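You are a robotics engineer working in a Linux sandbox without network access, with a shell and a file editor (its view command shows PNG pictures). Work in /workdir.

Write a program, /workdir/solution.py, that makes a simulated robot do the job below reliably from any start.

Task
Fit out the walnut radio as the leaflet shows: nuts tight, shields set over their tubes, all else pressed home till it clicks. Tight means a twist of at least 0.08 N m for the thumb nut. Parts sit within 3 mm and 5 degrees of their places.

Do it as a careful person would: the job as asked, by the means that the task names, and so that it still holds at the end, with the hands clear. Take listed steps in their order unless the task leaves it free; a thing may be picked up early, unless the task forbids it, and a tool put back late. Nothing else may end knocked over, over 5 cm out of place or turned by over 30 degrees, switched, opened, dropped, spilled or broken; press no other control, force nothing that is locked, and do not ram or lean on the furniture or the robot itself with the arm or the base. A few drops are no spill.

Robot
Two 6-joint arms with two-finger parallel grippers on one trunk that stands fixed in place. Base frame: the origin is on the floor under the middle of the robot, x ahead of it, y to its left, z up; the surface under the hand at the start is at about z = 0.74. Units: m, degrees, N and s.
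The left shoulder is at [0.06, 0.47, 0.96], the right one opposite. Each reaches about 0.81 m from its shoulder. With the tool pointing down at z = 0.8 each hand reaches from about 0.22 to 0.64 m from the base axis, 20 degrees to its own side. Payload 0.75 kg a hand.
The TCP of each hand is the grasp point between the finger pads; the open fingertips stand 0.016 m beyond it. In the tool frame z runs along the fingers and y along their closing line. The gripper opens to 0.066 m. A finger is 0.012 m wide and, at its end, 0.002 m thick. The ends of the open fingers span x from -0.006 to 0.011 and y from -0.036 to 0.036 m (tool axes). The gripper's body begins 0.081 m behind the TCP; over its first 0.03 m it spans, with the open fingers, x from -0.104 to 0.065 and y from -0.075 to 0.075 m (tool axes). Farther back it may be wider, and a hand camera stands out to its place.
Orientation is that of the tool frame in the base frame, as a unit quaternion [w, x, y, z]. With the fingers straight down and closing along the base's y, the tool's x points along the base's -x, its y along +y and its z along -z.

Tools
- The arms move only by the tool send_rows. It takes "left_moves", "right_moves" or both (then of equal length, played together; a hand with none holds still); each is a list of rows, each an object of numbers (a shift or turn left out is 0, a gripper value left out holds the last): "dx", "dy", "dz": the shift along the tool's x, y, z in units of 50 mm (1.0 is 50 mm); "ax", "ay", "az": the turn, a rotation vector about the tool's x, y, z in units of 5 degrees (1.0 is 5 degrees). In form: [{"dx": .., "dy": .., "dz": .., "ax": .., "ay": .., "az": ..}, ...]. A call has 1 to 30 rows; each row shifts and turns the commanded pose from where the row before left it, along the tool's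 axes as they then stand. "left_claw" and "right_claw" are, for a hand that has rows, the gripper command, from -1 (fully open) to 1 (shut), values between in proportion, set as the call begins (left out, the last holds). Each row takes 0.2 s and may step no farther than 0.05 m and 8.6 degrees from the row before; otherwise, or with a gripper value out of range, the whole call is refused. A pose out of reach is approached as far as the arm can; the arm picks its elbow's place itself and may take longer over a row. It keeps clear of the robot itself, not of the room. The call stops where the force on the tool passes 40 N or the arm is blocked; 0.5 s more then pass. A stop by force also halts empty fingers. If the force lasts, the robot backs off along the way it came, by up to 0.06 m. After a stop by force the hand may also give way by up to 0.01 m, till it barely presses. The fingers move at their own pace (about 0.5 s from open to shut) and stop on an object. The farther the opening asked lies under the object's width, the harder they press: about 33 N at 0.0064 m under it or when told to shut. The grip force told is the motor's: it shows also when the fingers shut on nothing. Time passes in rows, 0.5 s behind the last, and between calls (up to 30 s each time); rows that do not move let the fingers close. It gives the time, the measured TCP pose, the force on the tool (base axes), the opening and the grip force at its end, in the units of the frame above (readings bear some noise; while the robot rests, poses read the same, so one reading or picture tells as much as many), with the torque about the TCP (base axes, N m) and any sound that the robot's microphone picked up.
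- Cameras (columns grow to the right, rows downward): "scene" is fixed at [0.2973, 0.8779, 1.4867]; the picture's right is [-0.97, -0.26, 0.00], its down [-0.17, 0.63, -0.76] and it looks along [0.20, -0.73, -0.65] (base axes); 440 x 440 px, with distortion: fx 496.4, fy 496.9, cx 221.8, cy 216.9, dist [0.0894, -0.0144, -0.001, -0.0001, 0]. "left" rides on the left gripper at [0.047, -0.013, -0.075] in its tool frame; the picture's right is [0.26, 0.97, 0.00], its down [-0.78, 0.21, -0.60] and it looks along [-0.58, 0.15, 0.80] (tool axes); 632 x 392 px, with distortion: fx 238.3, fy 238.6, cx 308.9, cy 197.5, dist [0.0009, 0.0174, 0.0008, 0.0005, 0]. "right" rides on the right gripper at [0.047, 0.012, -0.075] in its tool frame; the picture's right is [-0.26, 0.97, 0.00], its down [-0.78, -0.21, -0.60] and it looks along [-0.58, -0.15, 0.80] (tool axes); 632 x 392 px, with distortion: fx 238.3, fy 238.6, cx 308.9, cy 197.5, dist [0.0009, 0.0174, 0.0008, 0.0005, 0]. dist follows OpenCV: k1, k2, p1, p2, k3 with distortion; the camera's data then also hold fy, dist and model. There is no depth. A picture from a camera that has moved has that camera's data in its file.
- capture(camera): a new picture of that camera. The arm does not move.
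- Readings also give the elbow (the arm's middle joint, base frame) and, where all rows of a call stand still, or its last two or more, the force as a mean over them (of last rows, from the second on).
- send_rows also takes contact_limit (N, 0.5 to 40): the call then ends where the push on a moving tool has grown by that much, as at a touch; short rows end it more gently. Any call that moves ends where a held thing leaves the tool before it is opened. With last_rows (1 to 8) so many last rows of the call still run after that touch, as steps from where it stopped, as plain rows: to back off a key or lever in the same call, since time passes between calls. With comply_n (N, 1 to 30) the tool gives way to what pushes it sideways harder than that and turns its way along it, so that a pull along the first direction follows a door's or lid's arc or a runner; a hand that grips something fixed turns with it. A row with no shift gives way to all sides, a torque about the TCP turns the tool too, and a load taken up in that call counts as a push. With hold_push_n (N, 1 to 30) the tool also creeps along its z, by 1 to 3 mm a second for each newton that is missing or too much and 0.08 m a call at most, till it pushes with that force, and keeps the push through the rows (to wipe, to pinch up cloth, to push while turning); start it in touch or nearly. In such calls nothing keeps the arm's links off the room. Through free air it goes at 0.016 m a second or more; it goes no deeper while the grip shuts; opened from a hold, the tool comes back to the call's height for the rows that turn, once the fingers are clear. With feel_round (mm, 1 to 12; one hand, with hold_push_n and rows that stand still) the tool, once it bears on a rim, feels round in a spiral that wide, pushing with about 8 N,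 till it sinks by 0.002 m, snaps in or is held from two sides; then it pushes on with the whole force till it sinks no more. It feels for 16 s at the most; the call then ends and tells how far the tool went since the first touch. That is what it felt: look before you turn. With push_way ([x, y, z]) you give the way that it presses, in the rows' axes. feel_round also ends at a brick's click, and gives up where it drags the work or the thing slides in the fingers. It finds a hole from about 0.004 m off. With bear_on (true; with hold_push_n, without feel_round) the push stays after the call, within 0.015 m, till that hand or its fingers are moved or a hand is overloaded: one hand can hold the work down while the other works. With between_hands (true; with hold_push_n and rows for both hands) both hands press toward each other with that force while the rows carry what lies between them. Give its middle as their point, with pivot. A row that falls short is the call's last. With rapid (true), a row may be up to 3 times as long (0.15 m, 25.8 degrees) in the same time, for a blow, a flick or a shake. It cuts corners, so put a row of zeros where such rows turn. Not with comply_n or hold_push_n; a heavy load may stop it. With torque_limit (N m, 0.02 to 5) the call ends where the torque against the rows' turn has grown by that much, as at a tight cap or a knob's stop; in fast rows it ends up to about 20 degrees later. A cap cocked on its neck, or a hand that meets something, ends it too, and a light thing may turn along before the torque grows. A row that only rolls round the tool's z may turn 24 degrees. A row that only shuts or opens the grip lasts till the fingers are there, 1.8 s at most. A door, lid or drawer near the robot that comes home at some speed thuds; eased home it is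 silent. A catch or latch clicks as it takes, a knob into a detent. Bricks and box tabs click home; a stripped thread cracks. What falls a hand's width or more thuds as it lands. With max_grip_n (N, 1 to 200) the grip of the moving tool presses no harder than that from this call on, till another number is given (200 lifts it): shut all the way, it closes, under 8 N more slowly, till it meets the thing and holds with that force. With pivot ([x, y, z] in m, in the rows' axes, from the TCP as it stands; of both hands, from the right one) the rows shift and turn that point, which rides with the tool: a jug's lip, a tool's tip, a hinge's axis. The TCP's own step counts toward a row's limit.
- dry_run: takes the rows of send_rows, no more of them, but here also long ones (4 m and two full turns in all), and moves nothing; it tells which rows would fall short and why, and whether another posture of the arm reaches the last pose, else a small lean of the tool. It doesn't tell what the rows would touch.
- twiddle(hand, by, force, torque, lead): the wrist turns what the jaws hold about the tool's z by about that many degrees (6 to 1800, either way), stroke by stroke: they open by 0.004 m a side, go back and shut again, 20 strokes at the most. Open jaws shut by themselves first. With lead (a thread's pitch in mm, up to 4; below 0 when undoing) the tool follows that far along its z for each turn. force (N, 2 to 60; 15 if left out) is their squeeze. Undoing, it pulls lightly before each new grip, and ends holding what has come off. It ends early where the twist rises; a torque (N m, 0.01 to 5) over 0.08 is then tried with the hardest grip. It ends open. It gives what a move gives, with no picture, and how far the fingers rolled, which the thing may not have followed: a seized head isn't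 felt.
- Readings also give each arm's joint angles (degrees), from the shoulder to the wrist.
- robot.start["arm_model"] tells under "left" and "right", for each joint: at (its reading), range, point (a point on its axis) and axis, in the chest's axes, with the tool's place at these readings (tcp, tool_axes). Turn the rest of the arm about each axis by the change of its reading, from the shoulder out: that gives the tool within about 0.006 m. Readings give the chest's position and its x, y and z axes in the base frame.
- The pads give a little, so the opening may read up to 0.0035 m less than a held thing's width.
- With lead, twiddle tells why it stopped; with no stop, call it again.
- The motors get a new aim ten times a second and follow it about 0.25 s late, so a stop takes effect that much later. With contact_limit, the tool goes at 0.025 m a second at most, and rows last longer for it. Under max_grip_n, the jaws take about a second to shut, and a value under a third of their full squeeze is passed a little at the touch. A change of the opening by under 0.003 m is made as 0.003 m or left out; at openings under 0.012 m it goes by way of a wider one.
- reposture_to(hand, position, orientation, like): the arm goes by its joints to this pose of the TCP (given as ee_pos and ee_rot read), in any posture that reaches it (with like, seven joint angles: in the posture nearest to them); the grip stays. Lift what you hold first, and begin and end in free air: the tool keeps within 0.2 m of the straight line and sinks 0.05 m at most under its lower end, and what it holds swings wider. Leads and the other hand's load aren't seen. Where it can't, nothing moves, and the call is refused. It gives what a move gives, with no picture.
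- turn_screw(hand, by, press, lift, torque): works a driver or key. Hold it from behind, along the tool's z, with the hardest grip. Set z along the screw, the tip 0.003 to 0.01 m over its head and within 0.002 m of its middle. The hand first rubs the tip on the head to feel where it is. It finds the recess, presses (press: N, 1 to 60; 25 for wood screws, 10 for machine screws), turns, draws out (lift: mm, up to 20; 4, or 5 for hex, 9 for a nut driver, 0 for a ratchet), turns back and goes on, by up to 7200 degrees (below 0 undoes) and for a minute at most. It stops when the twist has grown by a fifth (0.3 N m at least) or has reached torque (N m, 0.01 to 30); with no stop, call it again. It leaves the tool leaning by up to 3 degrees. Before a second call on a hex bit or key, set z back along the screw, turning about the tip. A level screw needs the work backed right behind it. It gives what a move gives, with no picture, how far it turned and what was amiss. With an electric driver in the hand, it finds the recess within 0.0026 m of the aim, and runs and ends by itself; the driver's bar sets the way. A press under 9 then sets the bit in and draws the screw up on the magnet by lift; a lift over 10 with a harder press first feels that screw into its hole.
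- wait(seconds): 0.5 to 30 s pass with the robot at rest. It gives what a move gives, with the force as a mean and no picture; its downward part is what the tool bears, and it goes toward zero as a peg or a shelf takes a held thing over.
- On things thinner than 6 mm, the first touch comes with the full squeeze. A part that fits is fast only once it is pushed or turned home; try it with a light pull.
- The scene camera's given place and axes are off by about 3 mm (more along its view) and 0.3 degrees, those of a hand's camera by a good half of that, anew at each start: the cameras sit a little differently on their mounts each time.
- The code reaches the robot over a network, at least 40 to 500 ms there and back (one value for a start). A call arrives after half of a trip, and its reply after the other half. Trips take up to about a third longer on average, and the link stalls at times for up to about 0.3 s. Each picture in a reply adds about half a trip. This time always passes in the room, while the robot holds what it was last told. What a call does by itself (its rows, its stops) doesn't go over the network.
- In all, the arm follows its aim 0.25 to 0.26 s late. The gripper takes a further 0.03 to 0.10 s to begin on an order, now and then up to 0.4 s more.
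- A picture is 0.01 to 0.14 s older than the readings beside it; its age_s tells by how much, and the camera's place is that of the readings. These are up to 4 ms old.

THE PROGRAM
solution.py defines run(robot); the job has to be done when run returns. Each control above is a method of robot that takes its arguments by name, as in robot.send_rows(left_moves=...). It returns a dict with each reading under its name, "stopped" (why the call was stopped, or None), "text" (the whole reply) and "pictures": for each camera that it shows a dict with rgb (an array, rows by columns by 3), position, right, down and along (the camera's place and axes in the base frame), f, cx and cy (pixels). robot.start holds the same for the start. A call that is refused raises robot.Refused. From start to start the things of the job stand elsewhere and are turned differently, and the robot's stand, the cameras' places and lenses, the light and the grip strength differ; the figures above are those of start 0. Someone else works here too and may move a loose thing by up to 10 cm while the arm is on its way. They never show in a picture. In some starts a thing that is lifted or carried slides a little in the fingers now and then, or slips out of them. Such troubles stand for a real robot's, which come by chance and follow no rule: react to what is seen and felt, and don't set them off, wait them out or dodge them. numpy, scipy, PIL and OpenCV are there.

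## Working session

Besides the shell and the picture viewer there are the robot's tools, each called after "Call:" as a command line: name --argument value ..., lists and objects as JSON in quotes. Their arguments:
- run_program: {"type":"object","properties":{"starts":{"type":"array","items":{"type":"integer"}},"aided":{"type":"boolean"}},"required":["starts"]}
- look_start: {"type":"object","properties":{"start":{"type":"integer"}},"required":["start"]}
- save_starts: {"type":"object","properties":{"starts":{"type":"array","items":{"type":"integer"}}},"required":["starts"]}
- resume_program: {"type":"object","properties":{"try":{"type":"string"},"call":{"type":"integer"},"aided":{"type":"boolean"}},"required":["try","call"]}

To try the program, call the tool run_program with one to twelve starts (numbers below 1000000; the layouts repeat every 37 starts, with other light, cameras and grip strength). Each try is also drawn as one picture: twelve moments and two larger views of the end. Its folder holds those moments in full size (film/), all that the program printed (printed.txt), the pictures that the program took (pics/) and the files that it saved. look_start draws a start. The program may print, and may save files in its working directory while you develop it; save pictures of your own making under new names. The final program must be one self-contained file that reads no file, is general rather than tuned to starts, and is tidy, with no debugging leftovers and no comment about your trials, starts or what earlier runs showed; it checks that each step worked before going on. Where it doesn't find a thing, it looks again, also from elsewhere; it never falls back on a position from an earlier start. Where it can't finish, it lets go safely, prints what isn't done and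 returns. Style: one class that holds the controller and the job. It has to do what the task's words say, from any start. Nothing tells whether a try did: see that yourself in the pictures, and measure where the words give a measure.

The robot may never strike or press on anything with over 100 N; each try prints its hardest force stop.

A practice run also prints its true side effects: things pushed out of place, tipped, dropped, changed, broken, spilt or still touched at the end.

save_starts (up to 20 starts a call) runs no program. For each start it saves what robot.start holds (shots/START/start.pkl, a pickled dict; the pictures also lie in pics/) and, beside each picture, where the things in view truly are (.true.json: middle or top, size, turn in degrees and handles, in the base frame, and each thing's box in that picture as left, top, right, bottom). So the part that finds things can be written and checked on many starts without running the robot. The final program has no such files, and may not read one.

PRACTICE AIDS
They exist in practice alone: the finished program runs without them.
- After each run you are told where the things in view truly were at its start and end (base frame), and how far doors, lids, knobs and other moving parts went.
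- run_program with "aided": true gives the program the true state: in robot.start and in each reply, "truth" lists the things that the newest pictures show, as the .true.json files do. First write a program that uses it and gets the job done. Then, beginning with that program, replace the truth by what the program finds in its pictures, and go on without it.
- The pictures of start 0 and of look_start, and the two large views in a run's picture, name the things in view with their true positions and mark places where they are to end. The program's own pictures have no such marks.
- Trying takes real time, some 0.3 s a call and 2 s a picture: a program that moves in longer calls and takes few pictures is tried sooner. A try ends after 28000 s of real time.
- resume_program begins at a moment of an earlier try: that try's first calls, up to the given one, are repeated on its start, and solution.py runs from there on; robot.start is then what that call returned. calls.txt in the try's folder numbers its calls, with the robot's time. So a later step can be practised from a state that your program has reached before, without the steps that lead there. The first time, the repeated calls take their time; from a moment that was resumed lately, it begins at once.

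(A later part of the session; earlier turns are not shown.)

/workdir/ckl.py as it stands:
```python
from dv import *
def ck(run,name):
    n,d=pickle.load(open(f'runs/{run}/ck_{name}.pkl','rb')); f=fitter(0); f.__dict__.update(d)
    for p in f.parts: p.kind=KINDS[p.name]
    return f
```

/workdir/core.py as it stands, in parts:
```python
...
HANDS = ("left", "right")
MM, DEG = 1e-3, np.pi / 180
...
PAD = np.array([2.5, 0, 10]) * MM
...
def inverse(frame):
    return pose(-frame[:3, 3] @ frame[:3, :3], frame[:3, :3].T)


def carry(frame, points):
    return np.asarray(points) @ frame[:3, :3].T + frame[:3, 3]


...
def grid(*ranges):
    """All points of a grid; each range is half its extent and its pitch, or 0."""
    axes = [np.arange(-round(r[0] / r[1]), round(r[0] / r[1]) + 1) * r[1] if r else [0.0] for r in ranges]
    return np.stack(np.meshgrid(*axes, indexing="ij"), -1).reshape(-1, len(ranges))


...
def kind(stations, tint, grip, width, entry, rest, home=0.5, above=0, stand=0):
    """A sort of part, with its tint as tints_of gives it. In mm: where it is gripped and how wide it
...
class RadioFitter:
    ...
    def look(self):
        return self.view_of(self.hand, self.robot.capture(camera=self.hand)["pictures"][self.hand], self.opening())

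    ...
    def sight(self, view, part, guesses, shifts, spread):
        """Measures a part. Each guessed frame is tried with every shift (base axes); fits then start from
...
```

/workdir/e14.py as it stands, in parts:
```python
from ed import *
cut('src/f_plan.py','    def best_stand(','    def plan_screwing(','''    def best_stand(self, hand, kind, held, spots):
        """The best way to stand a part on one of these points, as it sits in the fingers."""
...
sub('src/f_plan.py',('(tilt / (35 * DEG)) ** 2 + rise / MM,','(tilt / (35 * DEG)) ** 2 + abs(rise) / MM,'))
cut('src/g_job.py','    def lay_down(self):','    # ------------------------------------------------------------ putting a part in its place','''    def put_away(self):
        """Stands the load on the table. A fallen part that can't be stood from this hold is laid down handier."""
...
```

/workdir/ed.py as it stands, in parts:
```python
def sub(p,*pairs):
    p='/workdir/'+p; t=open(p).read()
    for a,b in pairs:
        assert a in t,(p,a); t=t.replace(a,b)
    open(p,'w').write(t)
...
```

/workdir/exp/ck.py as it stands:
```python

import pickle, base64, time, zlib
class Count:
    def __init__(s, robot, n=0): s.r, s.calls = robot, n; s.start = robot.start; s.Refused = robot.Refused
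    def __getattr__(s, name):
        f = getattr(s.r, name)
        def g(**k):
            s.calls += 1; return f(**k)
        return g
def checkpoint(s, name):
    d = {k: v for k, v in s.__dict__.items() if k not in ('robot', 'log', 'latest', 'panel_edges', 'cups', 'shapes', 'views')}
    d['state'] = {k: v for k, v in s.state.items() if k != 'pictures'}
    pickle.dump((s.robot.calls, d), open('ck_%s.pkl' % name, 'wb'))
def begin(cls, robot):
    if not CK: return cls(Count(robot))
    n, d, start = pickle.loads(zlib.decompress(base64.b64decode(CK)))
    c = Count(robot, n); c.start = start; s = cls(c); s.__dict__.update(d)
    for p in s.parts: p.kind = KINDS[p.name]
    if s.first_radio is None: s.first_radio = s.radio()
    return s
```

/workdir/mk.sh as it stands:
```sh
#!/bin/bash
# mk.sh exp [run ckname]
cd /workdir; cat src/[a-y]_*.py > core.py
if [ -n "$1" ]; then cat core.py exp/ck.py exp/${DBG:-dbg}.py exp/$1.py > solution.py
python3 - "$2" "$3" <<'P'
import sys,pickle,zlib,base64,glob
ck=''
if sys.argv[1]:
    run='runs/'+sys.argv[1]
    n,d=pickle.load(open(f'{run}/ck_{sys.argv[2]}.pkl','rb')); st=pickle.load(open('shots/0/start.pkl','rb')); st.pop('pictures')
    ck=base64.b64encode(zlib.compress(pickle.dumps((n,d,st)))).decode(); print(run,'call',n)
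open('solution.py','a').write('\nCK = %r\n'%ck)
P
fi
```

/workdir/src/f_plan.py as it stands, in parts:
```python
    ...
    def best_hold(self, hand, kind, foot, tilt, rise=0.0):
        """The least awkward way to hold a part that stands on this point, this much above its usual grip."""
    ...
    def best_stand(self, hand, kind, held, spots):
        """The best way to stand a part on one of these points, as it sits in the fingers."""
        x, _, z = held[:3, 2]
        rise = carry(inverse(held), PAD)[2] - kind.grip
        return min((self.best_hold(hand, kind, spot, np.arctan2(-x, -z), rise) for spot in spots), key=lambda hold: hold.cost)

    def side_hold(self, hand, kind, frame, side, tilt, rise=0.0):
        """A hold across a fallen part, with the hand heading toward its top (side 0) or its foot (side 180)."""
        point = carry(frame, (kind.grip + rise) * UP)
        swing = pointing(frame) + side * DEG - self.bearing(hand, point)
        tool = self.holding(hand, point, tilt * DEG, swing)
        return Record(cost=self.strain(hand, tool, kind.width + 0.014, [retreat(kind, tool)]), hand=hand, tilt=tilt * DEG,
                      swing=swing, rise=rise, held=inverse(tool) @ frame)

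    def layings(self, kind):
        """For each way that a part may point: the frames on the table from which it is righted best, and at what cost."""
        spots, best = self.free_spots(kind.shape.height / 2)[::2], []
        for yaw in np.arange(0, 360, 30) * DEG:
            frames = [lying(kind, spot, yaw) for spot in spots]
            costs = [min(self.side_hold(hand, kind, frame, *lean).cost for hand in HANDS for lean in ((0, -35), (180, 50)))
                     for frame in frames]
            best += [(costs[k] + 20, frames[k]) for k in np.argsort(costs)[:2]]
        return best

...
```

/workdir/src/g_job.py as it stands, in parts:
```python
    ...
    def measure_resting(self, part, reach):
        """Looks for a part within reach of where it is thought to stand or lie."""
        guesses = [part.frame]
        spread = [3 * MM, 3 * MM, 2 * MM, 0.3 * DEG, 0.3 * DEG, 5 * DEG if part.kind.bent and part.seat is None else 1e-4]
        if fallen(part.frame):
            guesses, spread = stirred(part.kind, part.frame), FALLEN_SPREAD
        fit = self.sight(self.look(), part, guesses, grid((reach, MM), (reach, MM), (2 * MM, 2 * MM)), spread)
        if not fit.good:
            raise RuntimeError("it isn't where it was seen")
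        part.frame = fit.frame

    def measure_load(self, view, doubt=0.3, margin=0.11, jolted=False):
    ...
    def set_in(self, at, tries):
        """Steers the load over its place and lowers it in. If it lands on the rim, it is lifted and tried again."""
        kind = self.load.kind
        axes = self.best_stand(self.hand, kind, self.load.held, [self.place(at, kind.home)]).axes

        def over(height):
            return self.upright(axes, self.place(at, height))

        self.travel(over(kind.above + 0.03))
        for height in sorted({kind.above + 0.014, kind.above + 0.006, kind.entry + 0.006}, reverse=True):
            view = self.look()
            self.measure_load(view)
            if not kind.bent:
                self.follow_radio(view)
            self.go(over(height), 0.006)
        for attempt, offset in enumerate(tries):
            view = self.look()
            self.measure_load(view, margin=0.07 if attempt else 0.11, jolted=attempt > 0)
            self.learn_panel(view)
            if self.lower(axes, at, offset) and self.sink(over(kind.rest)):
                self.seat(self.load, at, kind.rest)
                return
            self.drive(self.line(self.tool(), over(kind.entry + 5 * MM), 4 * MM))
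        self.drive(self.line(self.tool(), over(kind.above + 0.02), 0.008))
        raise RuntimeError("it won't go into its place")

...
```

```bash
cd /workdir && cat ed.py t41.py && cat > e15.py <<'E'
from ed import *
sub('src/g_job.py',
('''        fit = self.sight(self.look(), part, guesses, grid((reach, MM), (reach, MM), (2 * MM, 2 * MM)), spread)
        if not fit.good:
            raise RuntimeError("it isn't where it was seen")
        part.frame = fit.frame
''','''        view = self.look()
        for rise in (2 * MM, reach):
            fit = self.sight(view, part, guesses, grid((reach, MM), (reach, MM), (rise, 2 * MM)), spread)
            if fit.good:
                part.frame = fit.frame
                return
        raise RuntimeError("it isn't where it was seen")
'''))
sub('src/f_plan.py',
('''        """The best way to stand a part on one of these points, as it sits in the fingers."""
        x, _, z = held[:3, 2]
        rise = carry(inverse(held), PAD)[2] - kind.grip
        return min((self.best_hold(hand, kind, spot, np.arctan2(-x, -z), rise) for spot in spots), key=lambda hold: hold.cost)
''','''        """The best way to stand a part on one of these points, as it sits in the fingers.
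        Leaning back is a last resort, as the camera then looks along the part and can't see it tip."""
        x, _, z = held[:3, 2]
        tilt, rise = np.arctan2(-x, -z), carry(inverse(held), PAD)[2] - kind.grip
        hold = min((self.best_hold(hand, kind, spot, tilt, rise) for spot in spots), key=lambda hold: hold.cost)
        hold.cost += 50 * (tilt < -20 * DEG)
        return hold
'''),
('''            costs = [min(self.side_hold(hand, kind, frame, *lean).cost for hand in HANDS for lean in ((0, -35), (180, 50)))
                     for frame in frames]
''','''            costs = [min(self.side_hold(hand, kind, frame, 0, -35).cost for hand in HANDS) for frame in frames]
'''))
E
python3 e15.py; ./mk.sh f3; ls runs | tail -40
```

```text
def sub(p,*pairs):
    p='/workdir/'+p; t=open(p).read()
    for a,b in pairs:
        assert a in t,(p,a); t=t.replace(a,b)
    open(p,'w').write(t)
def cut(p,a,b,new):
    p='/workdir/'+p; t=open(p).read(); i=t.index(a); j=t.index(b,i) if b else len(t); open(p,'w').write(t[:i]+new+t[j:])
from dv import *
from ckl import ck
import sys,time
for run in sys.argv[1:]:
    f=ck(run,'02')
    if run.startswith('041'):
        f.parts=pickle.load(open(f'parts_{run}.pkl','rb'))
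        for p in f.parts:
            p.kind=KINDS[p.name]
            if fallen(p.frame): p.frame=lying(p.kind,np.r_[carry(p.frame,p.kind.shape.middle)[:2],TABLE],pointing(p.frame))
    for p in f.parts:
        for stage in range(3):
            if not fallen(p.frame): break
            t=time.time(); h=f.plan_righting(p); k=p.kind
            s=f'{run} {p.name} {carry(p.frame,k.shape.middle)[:2].round(2)} {pointing(p.frame)/DEG:.0f} {time.time()-t:.0f}s cost {h.cost:.1f}'
            if h.cost>150: print(s); break
            f.load=p; p.held=h.held; st=f.best_stand(h.hand,k,h.held,f.free_spots(k.shape.radius)); lay=f.best_lay(h.hand,k,h.held,f.layings(k)); f.load=None
            print(s,h.hand,round(h.tilt/DEG),round(h.swing/DEG),round(h.rise/MM),'stand %.1f lay %.1f'%(st.cost,lay.cost))
            p.frame=pose(st.foot) if st.cost<=lay.cost else lay.tool@h.held
038_start5
038_start9
039_start2
039_start38
039_start41
039_start42
039_start43
039_start45
039_start46
039_start48
039_start49
039_start7
039_start76
039_start81
040_start43
040_start45
040_start50
040_start54
040_start55
040_start56
040_start7
040_start74
040_start76
040_start77
040_start80
040_start84
041_start0
041_start3
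041_start5
041_start9
042_start1
042_start2
042_start4
042_start6
043_start10
043_start11
043_start13
043_start2
043_start6
043_start8
```

```bash
cd /workdir && (timeout 560 python3 t41.py 043_start10 043_start11 043_start13 043_start2 > o1.txt 2>&1 & timeout 560 python3 t41.py 043_start6 043_start8 042_start1 042_start2 042_start4 042_start6 > o2.txt 2>&1; wait; cat o1.txt o2.txt)
```

```text
043_start10 tube [0.51 0.35] 40 1s cost inf
043_start10 tube [0.43 0.31] 0 1s cost inf
043_start11 tube [0.49 0.28] -60 5s cost 11.2 left -10 -35 0 stand 9.9 lay 20.1
043_start11 tube [0.43 0.35] -80 1s cost inf
043_start11 yellow coil [0.57 0.48] -20 8s cost 20.1 left 0 159 -26 stand inf lay 20.1
043_start11 yellow coil [0.32 0.21] -90 13s cost 6.7 left -40 -44 0 stand 3.5 lay 20.2
043_start13 red coil [0.66 0.42] -40 4s cost 20.2 left -10 145 -26 stand inf lay 20.1
043_start13 red coil [0.35 0.17] -90 15s cost 6.4 left -40 -43 0 stand 2.8 lay 20.2
043_start13 tube [0.47 0.28] 40 1s cost inf
043_start2 shield [ 0.7  -0.26] -100 0s cost inf
043_start2 yellow coil [0.51 0.31] -100 1s cost inf
043_start6 red coil [0.68 0.4 ] -120 1s cost 46.1 left 30 67 0 stand 65.5 lay 20.1
043_start6 red coil [0.32 0.13] -90 22s cost 6.4 left -40 -37 0 stand 3.1 lay 20.1
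043_start6 shield [0.61 0.36] -160 6s cost 16.2 left -10 -147 0 stand 10.8 lay 20.1
043_start8 red coil [0.63 0.5 ] 80 6s cost 20.8 left -5 258 -26 stand inf lay 20.4
043_start8 red coil [0.32 0.33] -90 11s cost 6.0 left -40 -60 0 stand 2.8 lay 20.2
043_start8 shield [0.68 0.24] 80 0s cost inf
043_start8 tube [0.38 0.24] -160 3s cost 11.5 left -45 -122 0 stand 2.6 lay 24.1
042_start1 green coil [0.47 0.38] -80 7s cost 20.2 left 5 114 0 stand inf lay 20.1
042_start1 green coil [0.32 0.29] -90 10s cost 7.0 left -35 -54 0 stand 4.2 lay 20.3
042_start1 shield [ 0.69 -0.21] -80 0s cost inf
042_start1 tube [0.44 0.32] 180 5s cost 9.7 left -35 203 0 stand 4.1 lay 20.0
042_start2 green coil [0.52 0.44] 0 3s cost 21.5 left -5 4 -26 stand inf lay 21.3
042_start2 green coil [0.32 0.21] -120 14s cost 6.2 left -40 -74 0 stand 2.9 lay 20.4
042_start2 tube [0.36 0.43] 120 6s cost 6.2 left -40 126 0 stand 3.5 lay 20.4
042_start4 green coil [0.42 0.46] 180 1s cost 20.2 left 0 361 0 stand inf lay 20.1
042_start4 green coil [0.32 0.09] -120 9s cost 6.2 left -40 -63 0 stand 2.8 lay 20.3
042_start6 green coil [0.47 0.42] -60 4s cost 20.2 left 10 -54 -26 stand inf lay 20.1
042_start6 green coil [0.32 0.13] -90 18s cost 6.4 left -40 -37 0 stand 3.1 lay 20.1
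042_start6 shield [0.76 0.38] 20 1s cost 25.3 left -45 208 -47 stand inf lay 21.9
042_start6 shield [0.32 0.33] 90 14s cost 6.0 left -45 113 0 stand 2.8 lay 20.5
042_start6 tube [0.46 0.23] 0 0s cost inf
```

```bash
cd /workdir && rm -rf old/src9 && cp -r src old/src9 && ./mk.sh f1 && python3 -c "import ast;ast.parse(open('solution.py').read())"
```

```text
(no output)
```

Call:
run_program --starts '[75,78,79,82,83,85,86,87,88,89,90,91]' --aided true

```text
start 75: the program ran to its end; ended at 2057 s after 821 calls; force stops 0; side effects: none; picture: runs/044_start75/film.png
truly, at the start (base frame, m): walnut radio middle [0.492, 0.038, 0.78], turned -90.0 degrees; tube shield middle [0.645, 0.237, 0.79], turned -79.0 degrees; tube shield middle [0.647, 0.329, 0.79], turned -114.0 degrees; thumb nut middle [0.584, -0.275, 0.747], turned -112.0 degrees; thumb nut middle [0.614, -0.345, 0.747], turned -61.0 degrees; radio tube middle [0.479, 0.321, 0.791], turned -95.0 degrees; radio tube middle [0.548, 0.315, 0.791], turned -95.0 degrees; radio tube middle [0.473, 0.251, 0.791], turned -95.0 degrees; radio tube middle [0.543, 0.246, 0.791], turned -95.0 degrees; red coil middle [0.694, 0.424, 0.771], turned -78.0 degrees; green coil middle [0.441, 0.409, 0.771], turned -85.0 degrees; yellow coil middle [0.532, 0.484, 0.771], turned -119.0 degrees; tuning dial middle [0.334, -0.133, 0.752], turned -100.0 degrees; tuning dial middle [0.369, -0.268, 0.752], turned -56.0 degrees; small knob middle [0.449, -0.169, 0.752], turned -73.0 degrees; small knob middle [0.524, -0.205, 0.752], turned -118.0 degrees
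truly, at the end (base frame, m): walnut radio middle [0.493, 0.039, 0.78], turned -89.0 degrees; tube shield middle [0.557, 0.161, 0.85], turned -104.0 degrees; tube shield middle [0.557, 0.099, 0.85], turned -152.0 degrees; thumb nut middle [0.49, -0.049, 0.815], turned -87.0 degrees; thumb nut middle [0.491, -0.099, 0.815], turned -18.0 degrees; radio tube middle [0.56, -0.024, 0.845], turned -156.0 degrees; radio tube middle [0.559, 0.038, 0.845], turned -80.0 degrees; red coil middle [0.492, 0.131, 0.831], turned -97.0 degrees; green coil middle [0.493, 0.069, 0.831], turned -74.0 degrees; yellow coil middle [0.493, 0.007, 0.831], turned -152.0 degrees; tuning dial middle [0.426, 0.153, 0.813], turned -105.0 degrees; small knob middle [0.428, -0.072, 0.813], turned -94.0 degrees; horn driver middle [0.56, -0.085, 0.823], turned -71.0 degrees; horn middle [0.521, -0.085, 0.922], turned -91.0 degrees; tube block middle [0.509, 0.284, 0.748], turned -94.0 degrees
done 17 survey v14-25 17 71s;slid v78 tube -2,8,2;slid v82 tube 2,-5,-7;TROUBLE 344 tube: it didn't click;survey v84-95 17 62s;slid v178 knob 0,-2,4;miss horn

start 78: the program ran to its end; ended at 1718 s after 764 calls; force stops 0; side effects: none; picture: runs/044_start78/film.png
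truly, at the start (base frame, m): walnut radio middle [0.501, 0.055, 0.78], turned -85.0 degrees; tube shield middle [0.59, 0.272, 0.79], turned -95.0 degrees; tube shield middle [0.659, 0.381, 0.79], turned -61.0 degrees; thumb nut middle [0.575, -0.273, 0.747], turned -97.0 degrees; thumb nut middle [0.409, -0.361, 0.747], turned -77.0 degrees; radio tube middle [0.38, 0.359, 0.791], turned -88.0 degrees; radio tube middle [0.45, 0.362, 0.791], turned -88.0 degrees; radio tube middle [0.383, 0.289, 0.791], turned -88.0 degrees; radio tube middle [0.453, 0.292, 0.791], turned -88.0 degrees; red coil middle [0.603, 0.489, 0.771], turned -84.0 degrees; green coil middle [0.425, 0.44, 0.771], turned -72.0 degrees; yellow coil middle [0.521, 0.341, 0.771], turned -83.0 degrees; tuning dial middle [0.374, -0.191, 0.752], turned -113.0 degrees; tuning dial middle [0.463, -0.289, 0.752], turned -104.0 degrees; small knob middle [0.468, -0.205, 0.752], turned -119.0 degrees; small knob middle [0.55, -0.176, 0.752], turned -75.0 degrees
truly, at the end (base frame, m): walnut radio middle [0.502, 0.055, 0.78], turned -85.0 degrees; tube shield middle [0.557, 0.182, 0.85], turned -120.0 degrees; tube shield middle [0.562, 0.121, 0.85], turned -103.0 degrees; thumb nut middle [0.506, -0.033, 0.815], turned -70.0 degrees; thumb nut middle [0.511, -0.082, 0.815], turned -55.0 degrees; radio tube middle [0.574, -0.002, 0.845], turned -147.0 degrees; radio tube middle [0.568, 0.059, 0.845], turned -132.0 degrees; red coil middle [0.494, 0.147, 0.831], turned -107.0 degrees; green coil middle [0.5, 0.085, 0.831], turned -123.0 degrees; yellow coil middle [0.505, 0.024, 0.831], turned -112.0 degrees; tuning dial middle [0.433, 0.089, 0.813], turned -143.0 degrees; tuning dial middle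 [0.426, 0.164, 0.813], turned -113.0 degrees; small knob middle [0.447, -0.06, 0.813], turned -105.0 degrees; small knob middle [0.441, 0.005, 0.813], turned -55.0 degrees; horn middle [0.54, -0.067, 0.922], turned -84.0 degrees; tube block middle [0.416, 0.325, 0.748], turned -88.0 degrees
done 17 survey v13-24 17 59s;slid v60 tube 0,-5,-2;slid v64 tube -1,1,-5

start 79: the program ran to its end; ended at 2055 s after 847 calls; force stops 0; side effects: none; picture: runs/044_start79/film.png
truly, at the start (base frame, m): walnut radio middle [0.519, 0.043, 0.78], turned -94.0 degrees; tube shield middle [0.676, 0.265, 0.79], turned -87.0 degrees; tube shield middle [0.644, 0.393, 0.79], turned -69.0 degrees; thumb nut middle [0.547, -0.265, 0.747], turned -82.0 degrees; thumb nut middle [0.558, -0.334, 0.747], turned -62.0 degrees; radio tube middle [0.429, 0.365, 0.791], turned -88.0 degrees; radio tube middle [0.499, 0.368, 0.791], turned -88.0 degrees; radio tube middle [0.432, 0.295, 0.791], turned -88.0 degrees; radio tube middle [0.502, 0.298, 0.791], turned -88.0 degrees; red coil middle [0.733, 0.439, 0.771], turned -57.0 degrees; green coil middle [0.359, 0.399, 0.771], turned -116.0 degrees; yellow coil middle [0.495, 0.451, 0.771], turned -128.0 degrees; tuning dial middle [0.329, -0.086, 0.752], turned -108.0 degrees; tuning dial middle [0.436, -0.2, 0.752], turned -129.0 degrees; small knob middle [0.515, -0.166, 0.752], turned -88.0 degrees; small knob middle [0.503, -0.274, 0.752], turned -88.0 degrees
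truly, at the end (base frame, m): walnut radio middle [0.521, 0.043, 0.78], turned -93.0 degrees; tube shield middle [0.59, 0.098, 0.85], turned -119.0 degrees; tube shield middle [0.593, 0.16, 0.85], turned -106.0 degrees; thumb nut middle [0.512, -0.045, 0.815], turned -81.0 degrees; thumb nut middle [0.509, -0.094, 0.815], turned -24.0 degrees; radio tube middle [0.583, -0.024, 0.845], turned -151.0 degrees; radio tube middle [0.587, 0.038, 0.845], turned -151.0 degrees; red coil middle [0.526, 0.135, 0.831], turned -75.0 degrees; tuning dial middle [0.461, 0.162, 0.813], turned -82.0 degrees; tuning dial middle [0.457, 0.087, 0.813], turned -64.0 degrees; small knob middle [0.452, 0.002, 0.813], turned -86.0 degrees; small knob middle [0.449, -0.063, 0.813], turned -66.0 degrees; horn driver middle [0.58, -0.085, 0.823], turned -70.0 degrees; horn middle [0.54, -0.083, 0.922], turned -94.0 degrees; tube block middle [0.464, 0.332, 0.748], turned -87.0 degrees
done 17 survey v13-24 17 57s;slid v117 yellow coil -1,-4,-1;miss knob;>> 692 stopped in row 4 (right hand): the held thing left the tool;;TROUBLE 693 driver: stopped in row 4 (right hand): the held thing left t;survey v184-195 17 45s;slid v202 driver 0,-0,-4

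start 82: the program ran to its end; ended at 1815 s after 766 calls; force stops 0; side effects: none; picture: runs/044_start82/film.png
truly, at the start (base frame, m): walnut radio middle [0.483, 0.037, 0.78], turned -94.0 degrees; tube shield middle [0.611, 0.271, 0.79], turned -95.0 degrees; tube shield middle [0.616, 0.362, 0.79], turned -92.0 degrees; thumb nut middle [0.579, -0.297, 0.747], turned -92.0 degrees; thumb nut middle [0.469, -0.346, 0.747], turned -103.0 degrees; radio tube middle [0.429, 0.325, 0.791], turned -91.0 degrees; radio tube middle [0.499, 0.324, 0.791], turned -91.0 degrees; radio tube middle [0.427, 0.255, 0.791], turned -91.0 degrees; radio tube middle [0.497, 0.254, 0.791], turned -91.0 degrees; red coil middle [0.628, 0.435, 0.771], turned -124.0 degrees; green coil middle [0.406, 0.389, 0.771], turned -77.0 degrees; yellow coil middle [0.472, 0.436, 0.771], turned -93.0 degrees; tuning dial middle [0.465, -0.183, 0.752], turned -110.0 degrees; tuning dial middle [0.376, -0.28, 0.752], turned -122.0 degrees; small knob middle [0.551, -0.173, 0.752], turned -101.0 degrees; small knob middle [0.532, -0.228, 0.752], turned -94.0 degrees
truly, at the end (base frame, m): walnut radio middle [0.483, 0.037, 0.78], turned -94.0 degrees; tube shield middle [0.557, 0.154, 0.85], turned -123.0 degrees; tube shield middle [0.552, 0.093, 0.85], turned -133.0 degrees; thumb nut middle [0.473, -0.051, 0.815], turned -66.0 degrees; thumb nut middle [0.47, -0.101, 0.815], turned -74.0 degrees; radio tube middle [0.544, -0.031, 0.845], turned -151.0 degrees; radio tube middle [0.548, 0.03, 0.845], turned -137.0 degrees; red coil middle [0.489, 0.129, 0.831], turned -144.0 degrees; green coil middle [0.485, 0.067, 0.831], turned -92.0 degrees; yellow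 coil middle [0.481, 0.005, 0.831], turned -166.0 degrees; tuning dial middle [0.424, 0.156, 0.813], turned -131.0 degrees; small knob middle [0.41, -0.069, 0.813], turned -113.0 degrees; small knob middle [0.414, -0.004, 0.813], turned -67.0 degrees; horn driver middle [0.54, -0.092, 0.823], turned -89.0 degrees; horn middle [0.501, -0.089, 0.922], turned -95.0 degrees; tube block middle [0.46, 0.291, 0.748], turned -91.0 degrees
done 17 survey v14-25 17 66s;slid v70 tube 1,-4,-1;slid v78 tube -1,6,2;slid v82 tube 1,-6,4;stuck tube 13.8;slid v158 dial -1,1,6

start 83: the program ran to its end; ended at 2063 s after 885 calls; force stops 0; side effects: none; picture: runs/044_start83/film.png
truly, at the start (base frame, m): walnut radio middle [0.5, 0.057, 0.78], turned -98.0 degrees; tube shield middle [0.562, 0.276, 0.79], turned -96.0 degrees; tube shield middle [0.622, 0.397, 0.79], turned -99.0 degrees; thumb nut middle [0.559, -0.282, 0.747], turned -59.0 degrees; thumb nut middle [0.423, -0.352, 0.747], turned -61.0 degrees; radio tube middle [0.422, 0.376, 0.791], turned -99.0 degrees; radio tube middle [0.492, 0.365, 0.791], turned -99.0 degrees; radio tube middle [0.412, 0.306, 0.791], turned -99.0 degrees; radio tube middle [0.481, 0.296, 0.791], turned -99.0 degrees; red coil middle [0.634, 0.464, 0.771], turned -105.0 degrees; green coil middle [0.372, 0.467, 0.771], turned -120.0 degrees; yellow coil middle [0.484, 0.475, 0.771], turned -103.0 degrees; tuning dial middle [0.369, -0.18, 0.752], turned -97.0 degrees; tuning dial middle [0.492, -0.284, 0.752], turned -82.0 degrees; small knob middle [0.491, -0.158, 0.752], turned -87.0 degrees; small knob middle [0.515, -0.209, 0.752], turned -74.0 degrees
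truly, at the end (base frame, m): walnut radio middle [0.501, 0.057, 0.78], turned -97.0 degrees; tube shield middle [0.582, 0.169, 0.85], turned -137.0 degrees; tube shield middle [0.574, 0.108, 0.85], turned -142.0 degrees; thumb nut middle [0.486, -0.029, 0.815], turned -30.0 degrees; thumb nut middle [0.48, -0.079, 0.815], turned -33.0 degrees; radio tube middle [0.559, -0.014, 0.845], turned -163.0 degrees; radio tube middle [0.567, 0.047, 0.845], turned -146.0 degrees; red coil middle [0.513, 0.149, 0.831], turned -137.0 degrees; green coil middle [0.505, 0.087, 0.831], turned -160.0 degrees; yellow coil middle [0.497, 0.026, 0.831], turned -180.0 degrees; tuning dial middle [0.441, 0.105, 0.813], turned -144.0 degrees; tuning dial middle [0.45, 0.18, 0.813], turned -38.0 degrees; small knob middle [0.422, -0.043, 0.813], turned -88.0 degrees; small knob middle [0.43, 0.021, 0.813], turned -50.0 degrees; horn driver middle [0.551, -0.075, 0.823], turned -68.0 degrees; horn middle [0.512, -0.068, 0.921], turned -100.0 degrees
done 17 survey v13-24 17 58s;miss shield;miss shield;miss shield;miss shield;miss shield;miss shield;TROUBLE 466 shield: it won't go into its place;set down shield;survey v117-128 17 48s;slid v151 green coil -1,-4,-0;slid v160 red coil -1,-3,0;miss red coil;set down dial;>> 831 pop

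start 85: the program ran to its end; ended at 1808 s after 792 calls; force stops 0; side effects: none; picture: runs/044_start85/film.png
truly, at the start (base frame, m): walnut radio middle [0.531, 0.036, 0.78], turned -92.0 degrees; tube shield middle [0.616, 0.288, 0.79], turned -73.0 degrees; tube shield middle [0.645, 0.389, 0.79], turned -109.0 degrees; thumb nut middle [0.569, -0.301, 0.747], turned -85.0 degrees; thumb nut middle [0.562, -0.372, 0.747], turned -70.0 degrees; radio tube middle [0.367, 0.343, 0.791], turned -65.0 degrees; radio tube middle [0.43, 0.373, 0.791], turned -65.0 degrees; radio tube middle [0.397, 0.28, 0.791], turned -65.0 degrees; radio tube middle [0.46, 0.31, 0.791], turned -65.0 degrees; red coil middle [0.726, 0.359, 0.771], turned -59.0 degrees; green coil middle [0.551, 0.356, 0.771], turned -112.0 degrees; yellow coil middle [0.535, 0.49, 0.771], turned -88.0 degrees; tuning dial middle [0.318, -0.119, 0.752], turned -52.0 degrees; tuning dial middle [0.459, -0.32, 0.752], turned -99.0 degrees; small knob middle [0.554, -0.181, 0.752], turned -92.0 degrees; small knob middle [0.466, -0.227, 0.752], turned -85.0 degrees
truly, at the end (base frame, m): walnut radio middle [0.533, 0.036, 0.78], turned -92.0 degrees; tube shield middle [0.603, 0.156, 0.85], turned -99.0 degrees; tube shield middle [0.601, 0.094, 0.85], turned -122.0 degrees; thumb nut middle [0.526, -0.052, 0.815], turned -71.0 degrees; thumb nut middle [0.525, -0.102, 0.815], turned -13.0 degrees; radio tube middle [0.597, -0.03, 0.845], turned -49.0 degrees; radio tube middle [0.599, 0.032, 0.845], turned -37.0 degrees; red coil middle [0.535, 0.128, 0.831], turned -85.0 degrees; green coil middle [0.534, 0.066, 0.831], turned -125.0 degrees; yellow coil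 middle [0.532, 0.004, 0.831], turned -90.0 degrees; tuning dial middle [0.47, 0.153, 0.813], turned -39.0 degrees; tuning dial middle [0.468, 0.078, 0.813], turned -20.0 degrees; small knob middle [0.464, -0.072, 0.813], turned -138.0 degrees; small knob middle [0.466, -0.007, 0.813], turned -68.0 degrees; horn driver middle [0.595, -0.091, 0.823], turned -60.0 degrees; horn middle [0.556, -0.089, 0.922], turned -92.0 degrees
done 17 survey v13-24 17 65s;miss nut;slid v80 tube -2,-4,-1;miss tube;slid v172 knob -1,-3,-0;slid v194 horn -0,-0,-4

start 86: the program ran to its end; ended at 2198 s after 939 calls; force stops 0; side effects: none; picture: runs/044_start86/film.png
truly, at the start (base frame, m): walnut radio middle [0.551, 0.052, 0.78], turned -84.0 degrees; tube shield middle [0.661, 0.273, 0.79], turned -92.0 degrees; tube shield middle [0.532, 0.344, 0.79], turned -81.0 degrees; thumb nut middle [0.613, -0.279, 0.747], turned -74.0 degrees; thumb nut middle [0.577, -0.377, 0.747], turned -105.0 degrees; radio tube middle [0.38, 0.351, 0.791], turned -82.0 degrees; radio tube middle [0.45, 0.361, 0.791], turned -82.0 degrees; radio tube middle [0.39, 0.282, 0.791], turned -82.0 degrees; radio tube middle [0.459, 0.291, 0.791], turned -82.0 degrees; red coil middle [0.629, 0.44, 0.771], turned -109.0 degrees; green coil middle [0.415, 0.459, 0.771], turned -62.0 degrees; yellow coil middle [0.507, 0.461, 0.771], turned -124.0 degrees; tuning dial middle [0.462, -0.191, 0.752], turned -102.0 degrees; tuning dial middle [0.486, -0.285, 0.752], turned -93.0 degrees; small knob middle [0.541, -0.167, 0.752], turned -60.0 degrees; small knob middle [0.546, -0.258, 0.752], turned -118.0 degrees
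truly, at the end (base frame, m): walnut radio middle [0.554, 0.051, 0.78], turned -82.0 degrees; tube shield middle [0.613, 0.12, 0.85], turned -136.0 degrees; tube shield middle [0.603, 0.181, 0.85], turned -115.0 degrees; thumb nut middle [0.562, -0.037, 0.815], turned -37.0 degrees; radio tube middle [0.628, -0.003, 0.845], turned -138.0 degrees; radio tube middle [0.62, 0.058, 0.845], turned -139.0 degrees; red coil middle [0.542, 0.142, 0.831], turned -125.0 degrees; green coil middle [0.55, 0.081, 0.831], turned -128.0 degrees; yellow coil middle [0.559, 0.019, 0.831], turned 150.0 degrees; tuning dial middle [0.473, 0.156, 0.813], turned -35.0 degrees; small knob middle [0.495, -0.003, 0.813], turned -60.0 degrees; small knob middle [0.504, -0.067, 0.813], turned -100.0 degrees; horn driver middle [0.637, -0.064, 0.823], turned -115.0 degrees; horn middle [0.597, -0.068, 0.922], turned -84.0 degrees; tube block middle [0.419, 0.321, 0.748], turned -82.0 degrees
done 17 survey v12-23 17 61s;slid v61 tube 1,-6,-2;miss tube;miss tube;miss tube;miss tube;miss tube;miss tube;TROUBLE 349 tube: it won't go into its place;set down tube;survey v72-83 17 60s;miss tube

start 87: the program ran to its end; ended at 1819 s after 797 calls; force stops 0; side effects: none; picture: runs/044_start87/film.png
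truly, at the start (base frame, m): walnut radio middle [0.537, 0.045, 0.78], turned -88.0 degrees; tube shield middle [0.656, 0.263, 0.79], turned -119.0 degrees; tube shield middle [0.722, 0.349, 0.79], turned -106.0 degrees; thumb nut middle [0.526, -0.27, 0.747], turned -89.0 degrees; thumb nut middle [0.421, -0.335, 0.747], turned -77.0 degrees; radio tube middle [0.425, 0.327, 0.791], turned -84.0 degrees; radio tube middle [0.494, 0.334, 0.791], turned -84.0 degrees; radio tube middle [0.431, 0.257, 0.791], turned -84.0 degrees; radio tube middle [0.501, 0.264, 0.791], turned -84.0 degrees; red coil middle [0.601, 0.452, 0.771], turned -86.0 degrees; green coil middle [0.362, 0.423, 0.771], turned -57.0 degrees; yellow coil middle [0.469, 0.46, 0.771], turned -91.0 degrees; tuning dial middle [0.336, -0.085, 0.752], turned -89.0 degrees; tuning dial middle [0.476, -0.202, 0.752], turned -99.0 degrees; small knob middle [0.572, -0.174, 0.752], turned -88.0 degrees; small knob middle [0.541, -0.225, 0.752], turned -98.0 degrees
truly, at the end (base frame, m): walnut radio middle [0.539, 0.045, 0.78], turned -88.0 degrees; tube shield middle [0.604, 0.108, 0.85], turned -149.0 degrees; tube shield middle [0.601, 0.169, 0.85], turned -140.0 degrees; thumb nut middle [0.539, -0.043, 0.815], turned -103.0 degrees; thumb nut middle [0.541, -0.093, 0.815], turned -16.0 degrees; radio tube middle [0.608, -0.016, 0.845], turned -142.0 degrees; radio tube middle [0.605, 0.046, 0.845], turned -143.0 degrees; red coil middle [0.536, 0.137, 0.831], turned -103.0 degrees; green coil middle [0.538, 0.075, 0.831], turned -28.0 degrees; yellow coil middle [0.54, 0.013, 0.831], turned -88.0 degrees; tuning dial middle [0.469, 0.157, 0.813], turned -63.0 degrees; tuning dial middle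 [0.472, 0.082, 0.813], turned -33.0 degrees; small knob middle [0.475, -0.003, 0.813], turned -69.0 degrees; small knob middle [0.478, -0.067, 0.813], turned -81.0 degrees; horn driver middle [0.609, -0.078, 0.823], turned -88.0 degrees; horn middle [0.569, -0.079, 0.922], turned -88.0 degrees
done 17 survey v12-23 17 69s;slid v59 tube 1,-4,-2;slid v63 tube -0,0,-3;slid v80 tube -2,-3,-1;>> 759 pop

start 88: the program ran to its end; ended at 1999 s after 807 calls; force stops 0; side effects: none; picture: runs/044_start88/film.png
truly, at the start (base frame, m): walnut radio middle [0.567, -0.048, 0.78], turned -94.0 degrees; tube shield middle [0.648, 0.182, 0.79], turned -82.0 degrees; tube shield middle [0.649, 0.277, 0.79], turned -58.0 degrees; thumb nut middle [0.551, -0.37, 0.747], turned -102.0 degrees; thumb nut middle [0.548, -0.437, 0.747], turned -51.0 degrees; radio tube middle [0.359, 0.244, 0.791], turned -72.0 degrees; radio tube middle [0.426, 0.265, 0.791], turned -72.0 degrees; radio tube middle [0.38, 0.177, 0.791], turned -72.0 degrees; radio tube middle [0.447, 0.199, 0.791], turned -72.0 degrees; red coil middle [0.743, 0.276, 0.771], turned -106.0 degrees; green coil middle [0.389, 0.337, 0.771], turned -70.0 degrees; yellow coil middle [0.53, 0.355, 0.771], turned -97.0 degrees; tuning dial middle [0.444, -0.284, 0.752], turned -69.0 degrees; tuning dial middle [0.36, -0.346, 0.752], turned -102.0 degrees; small knob middle [0.579, -0.262, 0.752], turned -106.0 degrees; small knob middle [0.513, -0.313, 0.752], turned -91.0 degrees
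truly, at the end (base frame, m): walnut radio middle [0.565, -0.049, 0.78], turned -95.0 degrees; tube shield middle [0.636, 0.005, 0.85], turned -110.0 degrees; tube shield middle [0.641, 0.068, 0.85], turned -105.0 degrees; thumb nut middle [0.553, -0.136, 0.815], turned -95.0 degrees; thumb nut middle [0.549, -0.186, 0.815], turned -27.0 degrees; radio tube middle [0.63, -0.057, 0.845], turned 171.0 degrees; radio tube middle [0.625, -0.118, 0.845], turned -88.0 degrees; red coil middle [0.572, 0.043, 0.831], turned -113.0 degrees; green coil middle [0.567, -0.019, 0.831], turned -137.0 degrees; yellow coil middle [0.562, -0.081, 0.831], turned -177.0 degrees; tuning dial middle [0.509, 0.071, 0.813], turned -89.0 degrees; tuning dial middle [0.502, -0.004, 0.813], turned -138.0 degrees; small knob middle [0.49, -0.153, 0.813], turned -122.0 degrees; small knob middle [0.495, -0.088, 0.813], turned -70.0 degrees; horn driver middle [0.62, -0.179, 0.823], turned -64.0 degrees; horn middle [0.58, -0.176, 0.922], turned -94.0 degrees
done 17 survey v11-22 17 72s;set down tube;miss knob

start 89: the program ran to its end; ended at 1975 s after 855 calls; force stops 0; side effects: none; picture: runs/044_start89/film.png
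truly, at the start (base frame, m): walnut radio middle [0.545, 0.05, 0.78], turned -90.0 degrees; tube shield middle [0.587, 0.278, 0.79], turned -83.0 degrees; tube shield middle [0.668, 0.327, 0.79], turned -88.0 degrees; thumb nut middle [0.57, -0.278, 0.747], turned -66.0 degrees; thumb nut middle [0.465, -0.354, 0.747], turned -92.0 degrees; radio tube middle [0.349, 0.342, 0.791], turned -82.0 degrees; radio tube middle [0.419, 0.352, 0.791], turned -82.0 degrees; radio tube middle [0.359, 0.273, 0.791], turned -82.0 degrees; radio tube middle [0.428, 0.282, 0.791], turned -82.0 degrees; red coil middle [0.566, 0.375, 0.771], turned -89.0 degrees; green coil middle [0.508, 0.32, 0.771], turned -76.0 degrees; yellow coil middle [0.549, 0.427, 0.771], turned -89.0 degrees; tuning dial middle [0.453, -0.169, 0.752], turned -88.0 degrees; tuning dial middle [0.377, -0.211, 0.752], turned -109.0 degrees; small knob middle [0.528, -0.169, 0.752], turned -84.0 degrees; small knob middle [0.634, -0.248, 0.752], turned -104.0 degrees
truly, at the end (base frame, m): walnut radio middle [0.547, 0.05, 0.78], turned -90.0 degrees; tube shield middle [0.611, 0.173, 0.85], turned -106.0 degrees; tube shield middle [0.613, 0.111, 0.85], turned -109.0 degrees; thumb nut middle [0.544, -0.038, 0.815], turned -16.0 degrees; thumb nut middle [0.544, -0.088, 0.815], turned -31.0 degrees; radio tube middle [0.614, -0.014, 0.845], turned -45.0 degrees; radio tube middle [0.613, 0.048, 0.845], turned -48.0 degrees; red coil middle [0.547, 0.142, 0.831], turned -113.0 degrees; green coil middle [0.547, 0.08, 0.831], turned -66.0 degrees; yellow coil middle [0.548, 0.018, 0.831], turned -96.0 degrees; tuning dial middle [0.481, 0.089, 0.813], turned -34.0 degrees; tuning dial middle [0.481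, 0.164, 0.813], turned -61.0 degrees; small knob middle [0.482, 0.004, 0.813], turned -68.0 degrees; small knob middle [0.482, -0.061, 0.813], turned -81.0 degrees; horn driver middle [0.614, -0.075, 0.823], turned -58.0 degrees; horn middle [0.575, -0.074, 0.922], turned -91.0 degrees
done 17 survey v11-22 17 62s;slid v58 tube 1,-3,-2;slid v99 shield 0,1,3;set down dial;TROUBLE 601 dial: it isn't where it was seen;survey v154-165 17 35s

start 90: the program ran to its end; ended at 2019 s after 906 calls; force stops 0; side effects: none; picture: runs/044_start90/film.png
truly, at the start (base frame, m): walnut radio middle [0.54, 0.136, 0.78], turned -90.0 degrees; tube shield middle [0.623, 0.364, 0.79], turned -90.0 degrees; tube shield middle [0.672, 0.454, 0.79], turned -115.0 degrees; thumb nut middle [0.543, -0.187, 0.747], turned -65.0 degrees; thumb nut middle [0.54, -0.265, 0.747], turned -104.0 degrees; radio tube middle [0.482, 0.455, 0.791], turned -93.0 degrees; radio tube middle [0.552, 0.451, 0.791], turned -93.0 degrees; radio tube middle [0.478, 0.385, 0.791], turned -93.0 degrees; radio tube middle [0.548, 0.382, 0.791], turned -93.0 degrees; red coil middle [0.736, 0.533, 0.771], turned -105.0 degrees; green coil middle [0.385, 0.427, 0.771], turned -55.0 degrees; yellow coil middle [0.408, 0.542, 0.771], turned -109.0 degrees; tuning dial middle [0.378, -0.043, 0.752], turned -105.0 degrees; tuning dial middle [0.333, -0.162, 0.752], turned -125.0 degrees; small knob middle [0.475, -0.096, 0.752], turned -102.0 degrees; small knob middle [0.528, -0.076, 0.752], turned -92.0 degrees
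truly, at the end (base frame, m): walnut radio middle [0.539, 0.133, 0.78], turned -90.0 degrees; tube shield middle [0.605, 0.255, 0.85], turned -131.0 degrees; tube shield middle [0.606, 0.193, 0.85], turned -155.0 degrees; thumb nut middle [0.534, 0.045, 0.815], turned -4.0 degrees; thumb nut middle [0.534, -0.005, 0.815], turned -42.0 degrees; radio tube middle [0.605, 0.131, 0.845], turned -153.0 degrees; radio tube middle [0.604, 0.069, 0.845], turned -149.0 degrees; red coil middle [0.539, 0.225, 0.831], turned -152.0 degrees; green coil middle [0.539, 0.163, 0.831], turned -65.0 degrees; yellow coil middle [0.539, 0.101, 0.831], turned -158.0 degrees; tuning dial middle [0.473, 0.248, 0.813], turned -90.0 degrees; tuning dial middle [0.473, 0.173, 0.813], turned -50.0 degrees; small knob middle [0.472, 0.088, 0.813], turned -46.0 degrees; small knob middle [0.472, 0.023, 0.813], turned -97.0 degrees; horn driver middle [0.604, 0.008, 0.823], turned -103.0 degrees; horn middle [0.564, 0.009, 0.922], turned -92.0 degrees
done 17 survey v10-21 17 79s;miss driver;miss horn;slid v193 horn -0,1,-4;miss horn;slid v194 horn -0,0,-3;miss horn;miss horn;slid v196 horn 0,-2,7;miss horn;miss horn;TROUBLE 787 horn: it won't go into its place;slid v198 horn 0,-1,4;miss horn;miss horn;miss horn

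start 91: the program ran to its end; ended at 1812 s after 807 calls; force stops 0; side effects: none; picture: runs/044_start91/film.png
truly, at the start (base frame, m): walnut radio middle [0.496, 0.05, 0.78], turned -94.0 degrees; tube shield middle [0.551, 0.304, 0.79], turned -72.0 degrees; tube shield middle [0.648, 0.332, 0.79], turned -91.0 degrees; thumb nut middle [0.567, -0.288, 0.747], turned -67.0 degrees; thumb nut middle [0.464, -0.379, 0.747], turned -103.0 degrees; radio tube middle [0.391, 0.358, 0.791], turned -79.0 degrees; radio tube middle [0.46, 0.371, 0.791], turned -79.0 degrees; radio tube middle [0.404, 0.289, 0.791], turned -79.0 degrees; radio tube middle [0.473, 0.302, 0.791], turned -79.0 degrees; red coil middle [0.628, 0.445, 0.771], turned -99.0 degrees; green coil middle [0.46, 0.443, 0.771], turned -77.0 degrees; yellow coil middle [0.555, 0.432, 0.771], turned -77.0 degrees; tuning dial middle [0.391, -0.205, 0.752], turned -87.0 degrees; tuning dial middle [0.465, -0.311, 0.752], turned -93.0 degrees; small knob middle [0.466, -0.153, 0.752], turned -95.0 degrees; small knob middle [0.501, -0.202, 0.752], turned -92.0 degrees
truly, at the end (base frame, m): walnut radio middle [0.496, 0.049, 0.78], turned -93.0 degrees; tube shield middle [0.569, 0.168, 0.85], turned -99.0 degrees; tube shield middle [0.567, 0.105, 0.85], turned -128.0 degrees; thumb nut middle [0.487, -0.038, 0.815], turned -55.0 degrees; thumb nut middle [0.484, -0.088, 0.815], turned -72.0 degrees; radio tube middle [0.559, -0.018, 0.845], turned -142.0 degrees; radio tube middle [0.562, 0.043, 0.845], turned -128.0 degrees; red coil middle [0.502, 0.141, 0.831], turned -133.0 degrees; green coil middle [0.498, 0.079, 0.831], turned -100.0 degrees; yellow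 coil middle [0.494, 0.017, 0.831], turned -119.0 degrees; tuning dial middle [0.433, 0.093, 0.813], turned -114.0 degrees; tuning dial middle [0.437, 0.168, 0.813], turned -115.0 degrees; small knob middle [0.424, -0.057, 0.813], turned -115.0 degrees; small knob middle [0.428, 0.008, 0.813], turned -70.0 degrees; horn driver middle [0.555, -0.079, 0.823], turned -70.0 degrees; horn middle [0.515, -0.077, 0.922], turned -94.0 degrees
done 17 survey v14-25 17 59s;TROUBLE 61 nut: it isn't where it was seen;survey v28-39 17 53s;slid v74 tube 1,-6,-1;slid v161 dial -2,4,4;slid v203 horn -3,-1,-1
```

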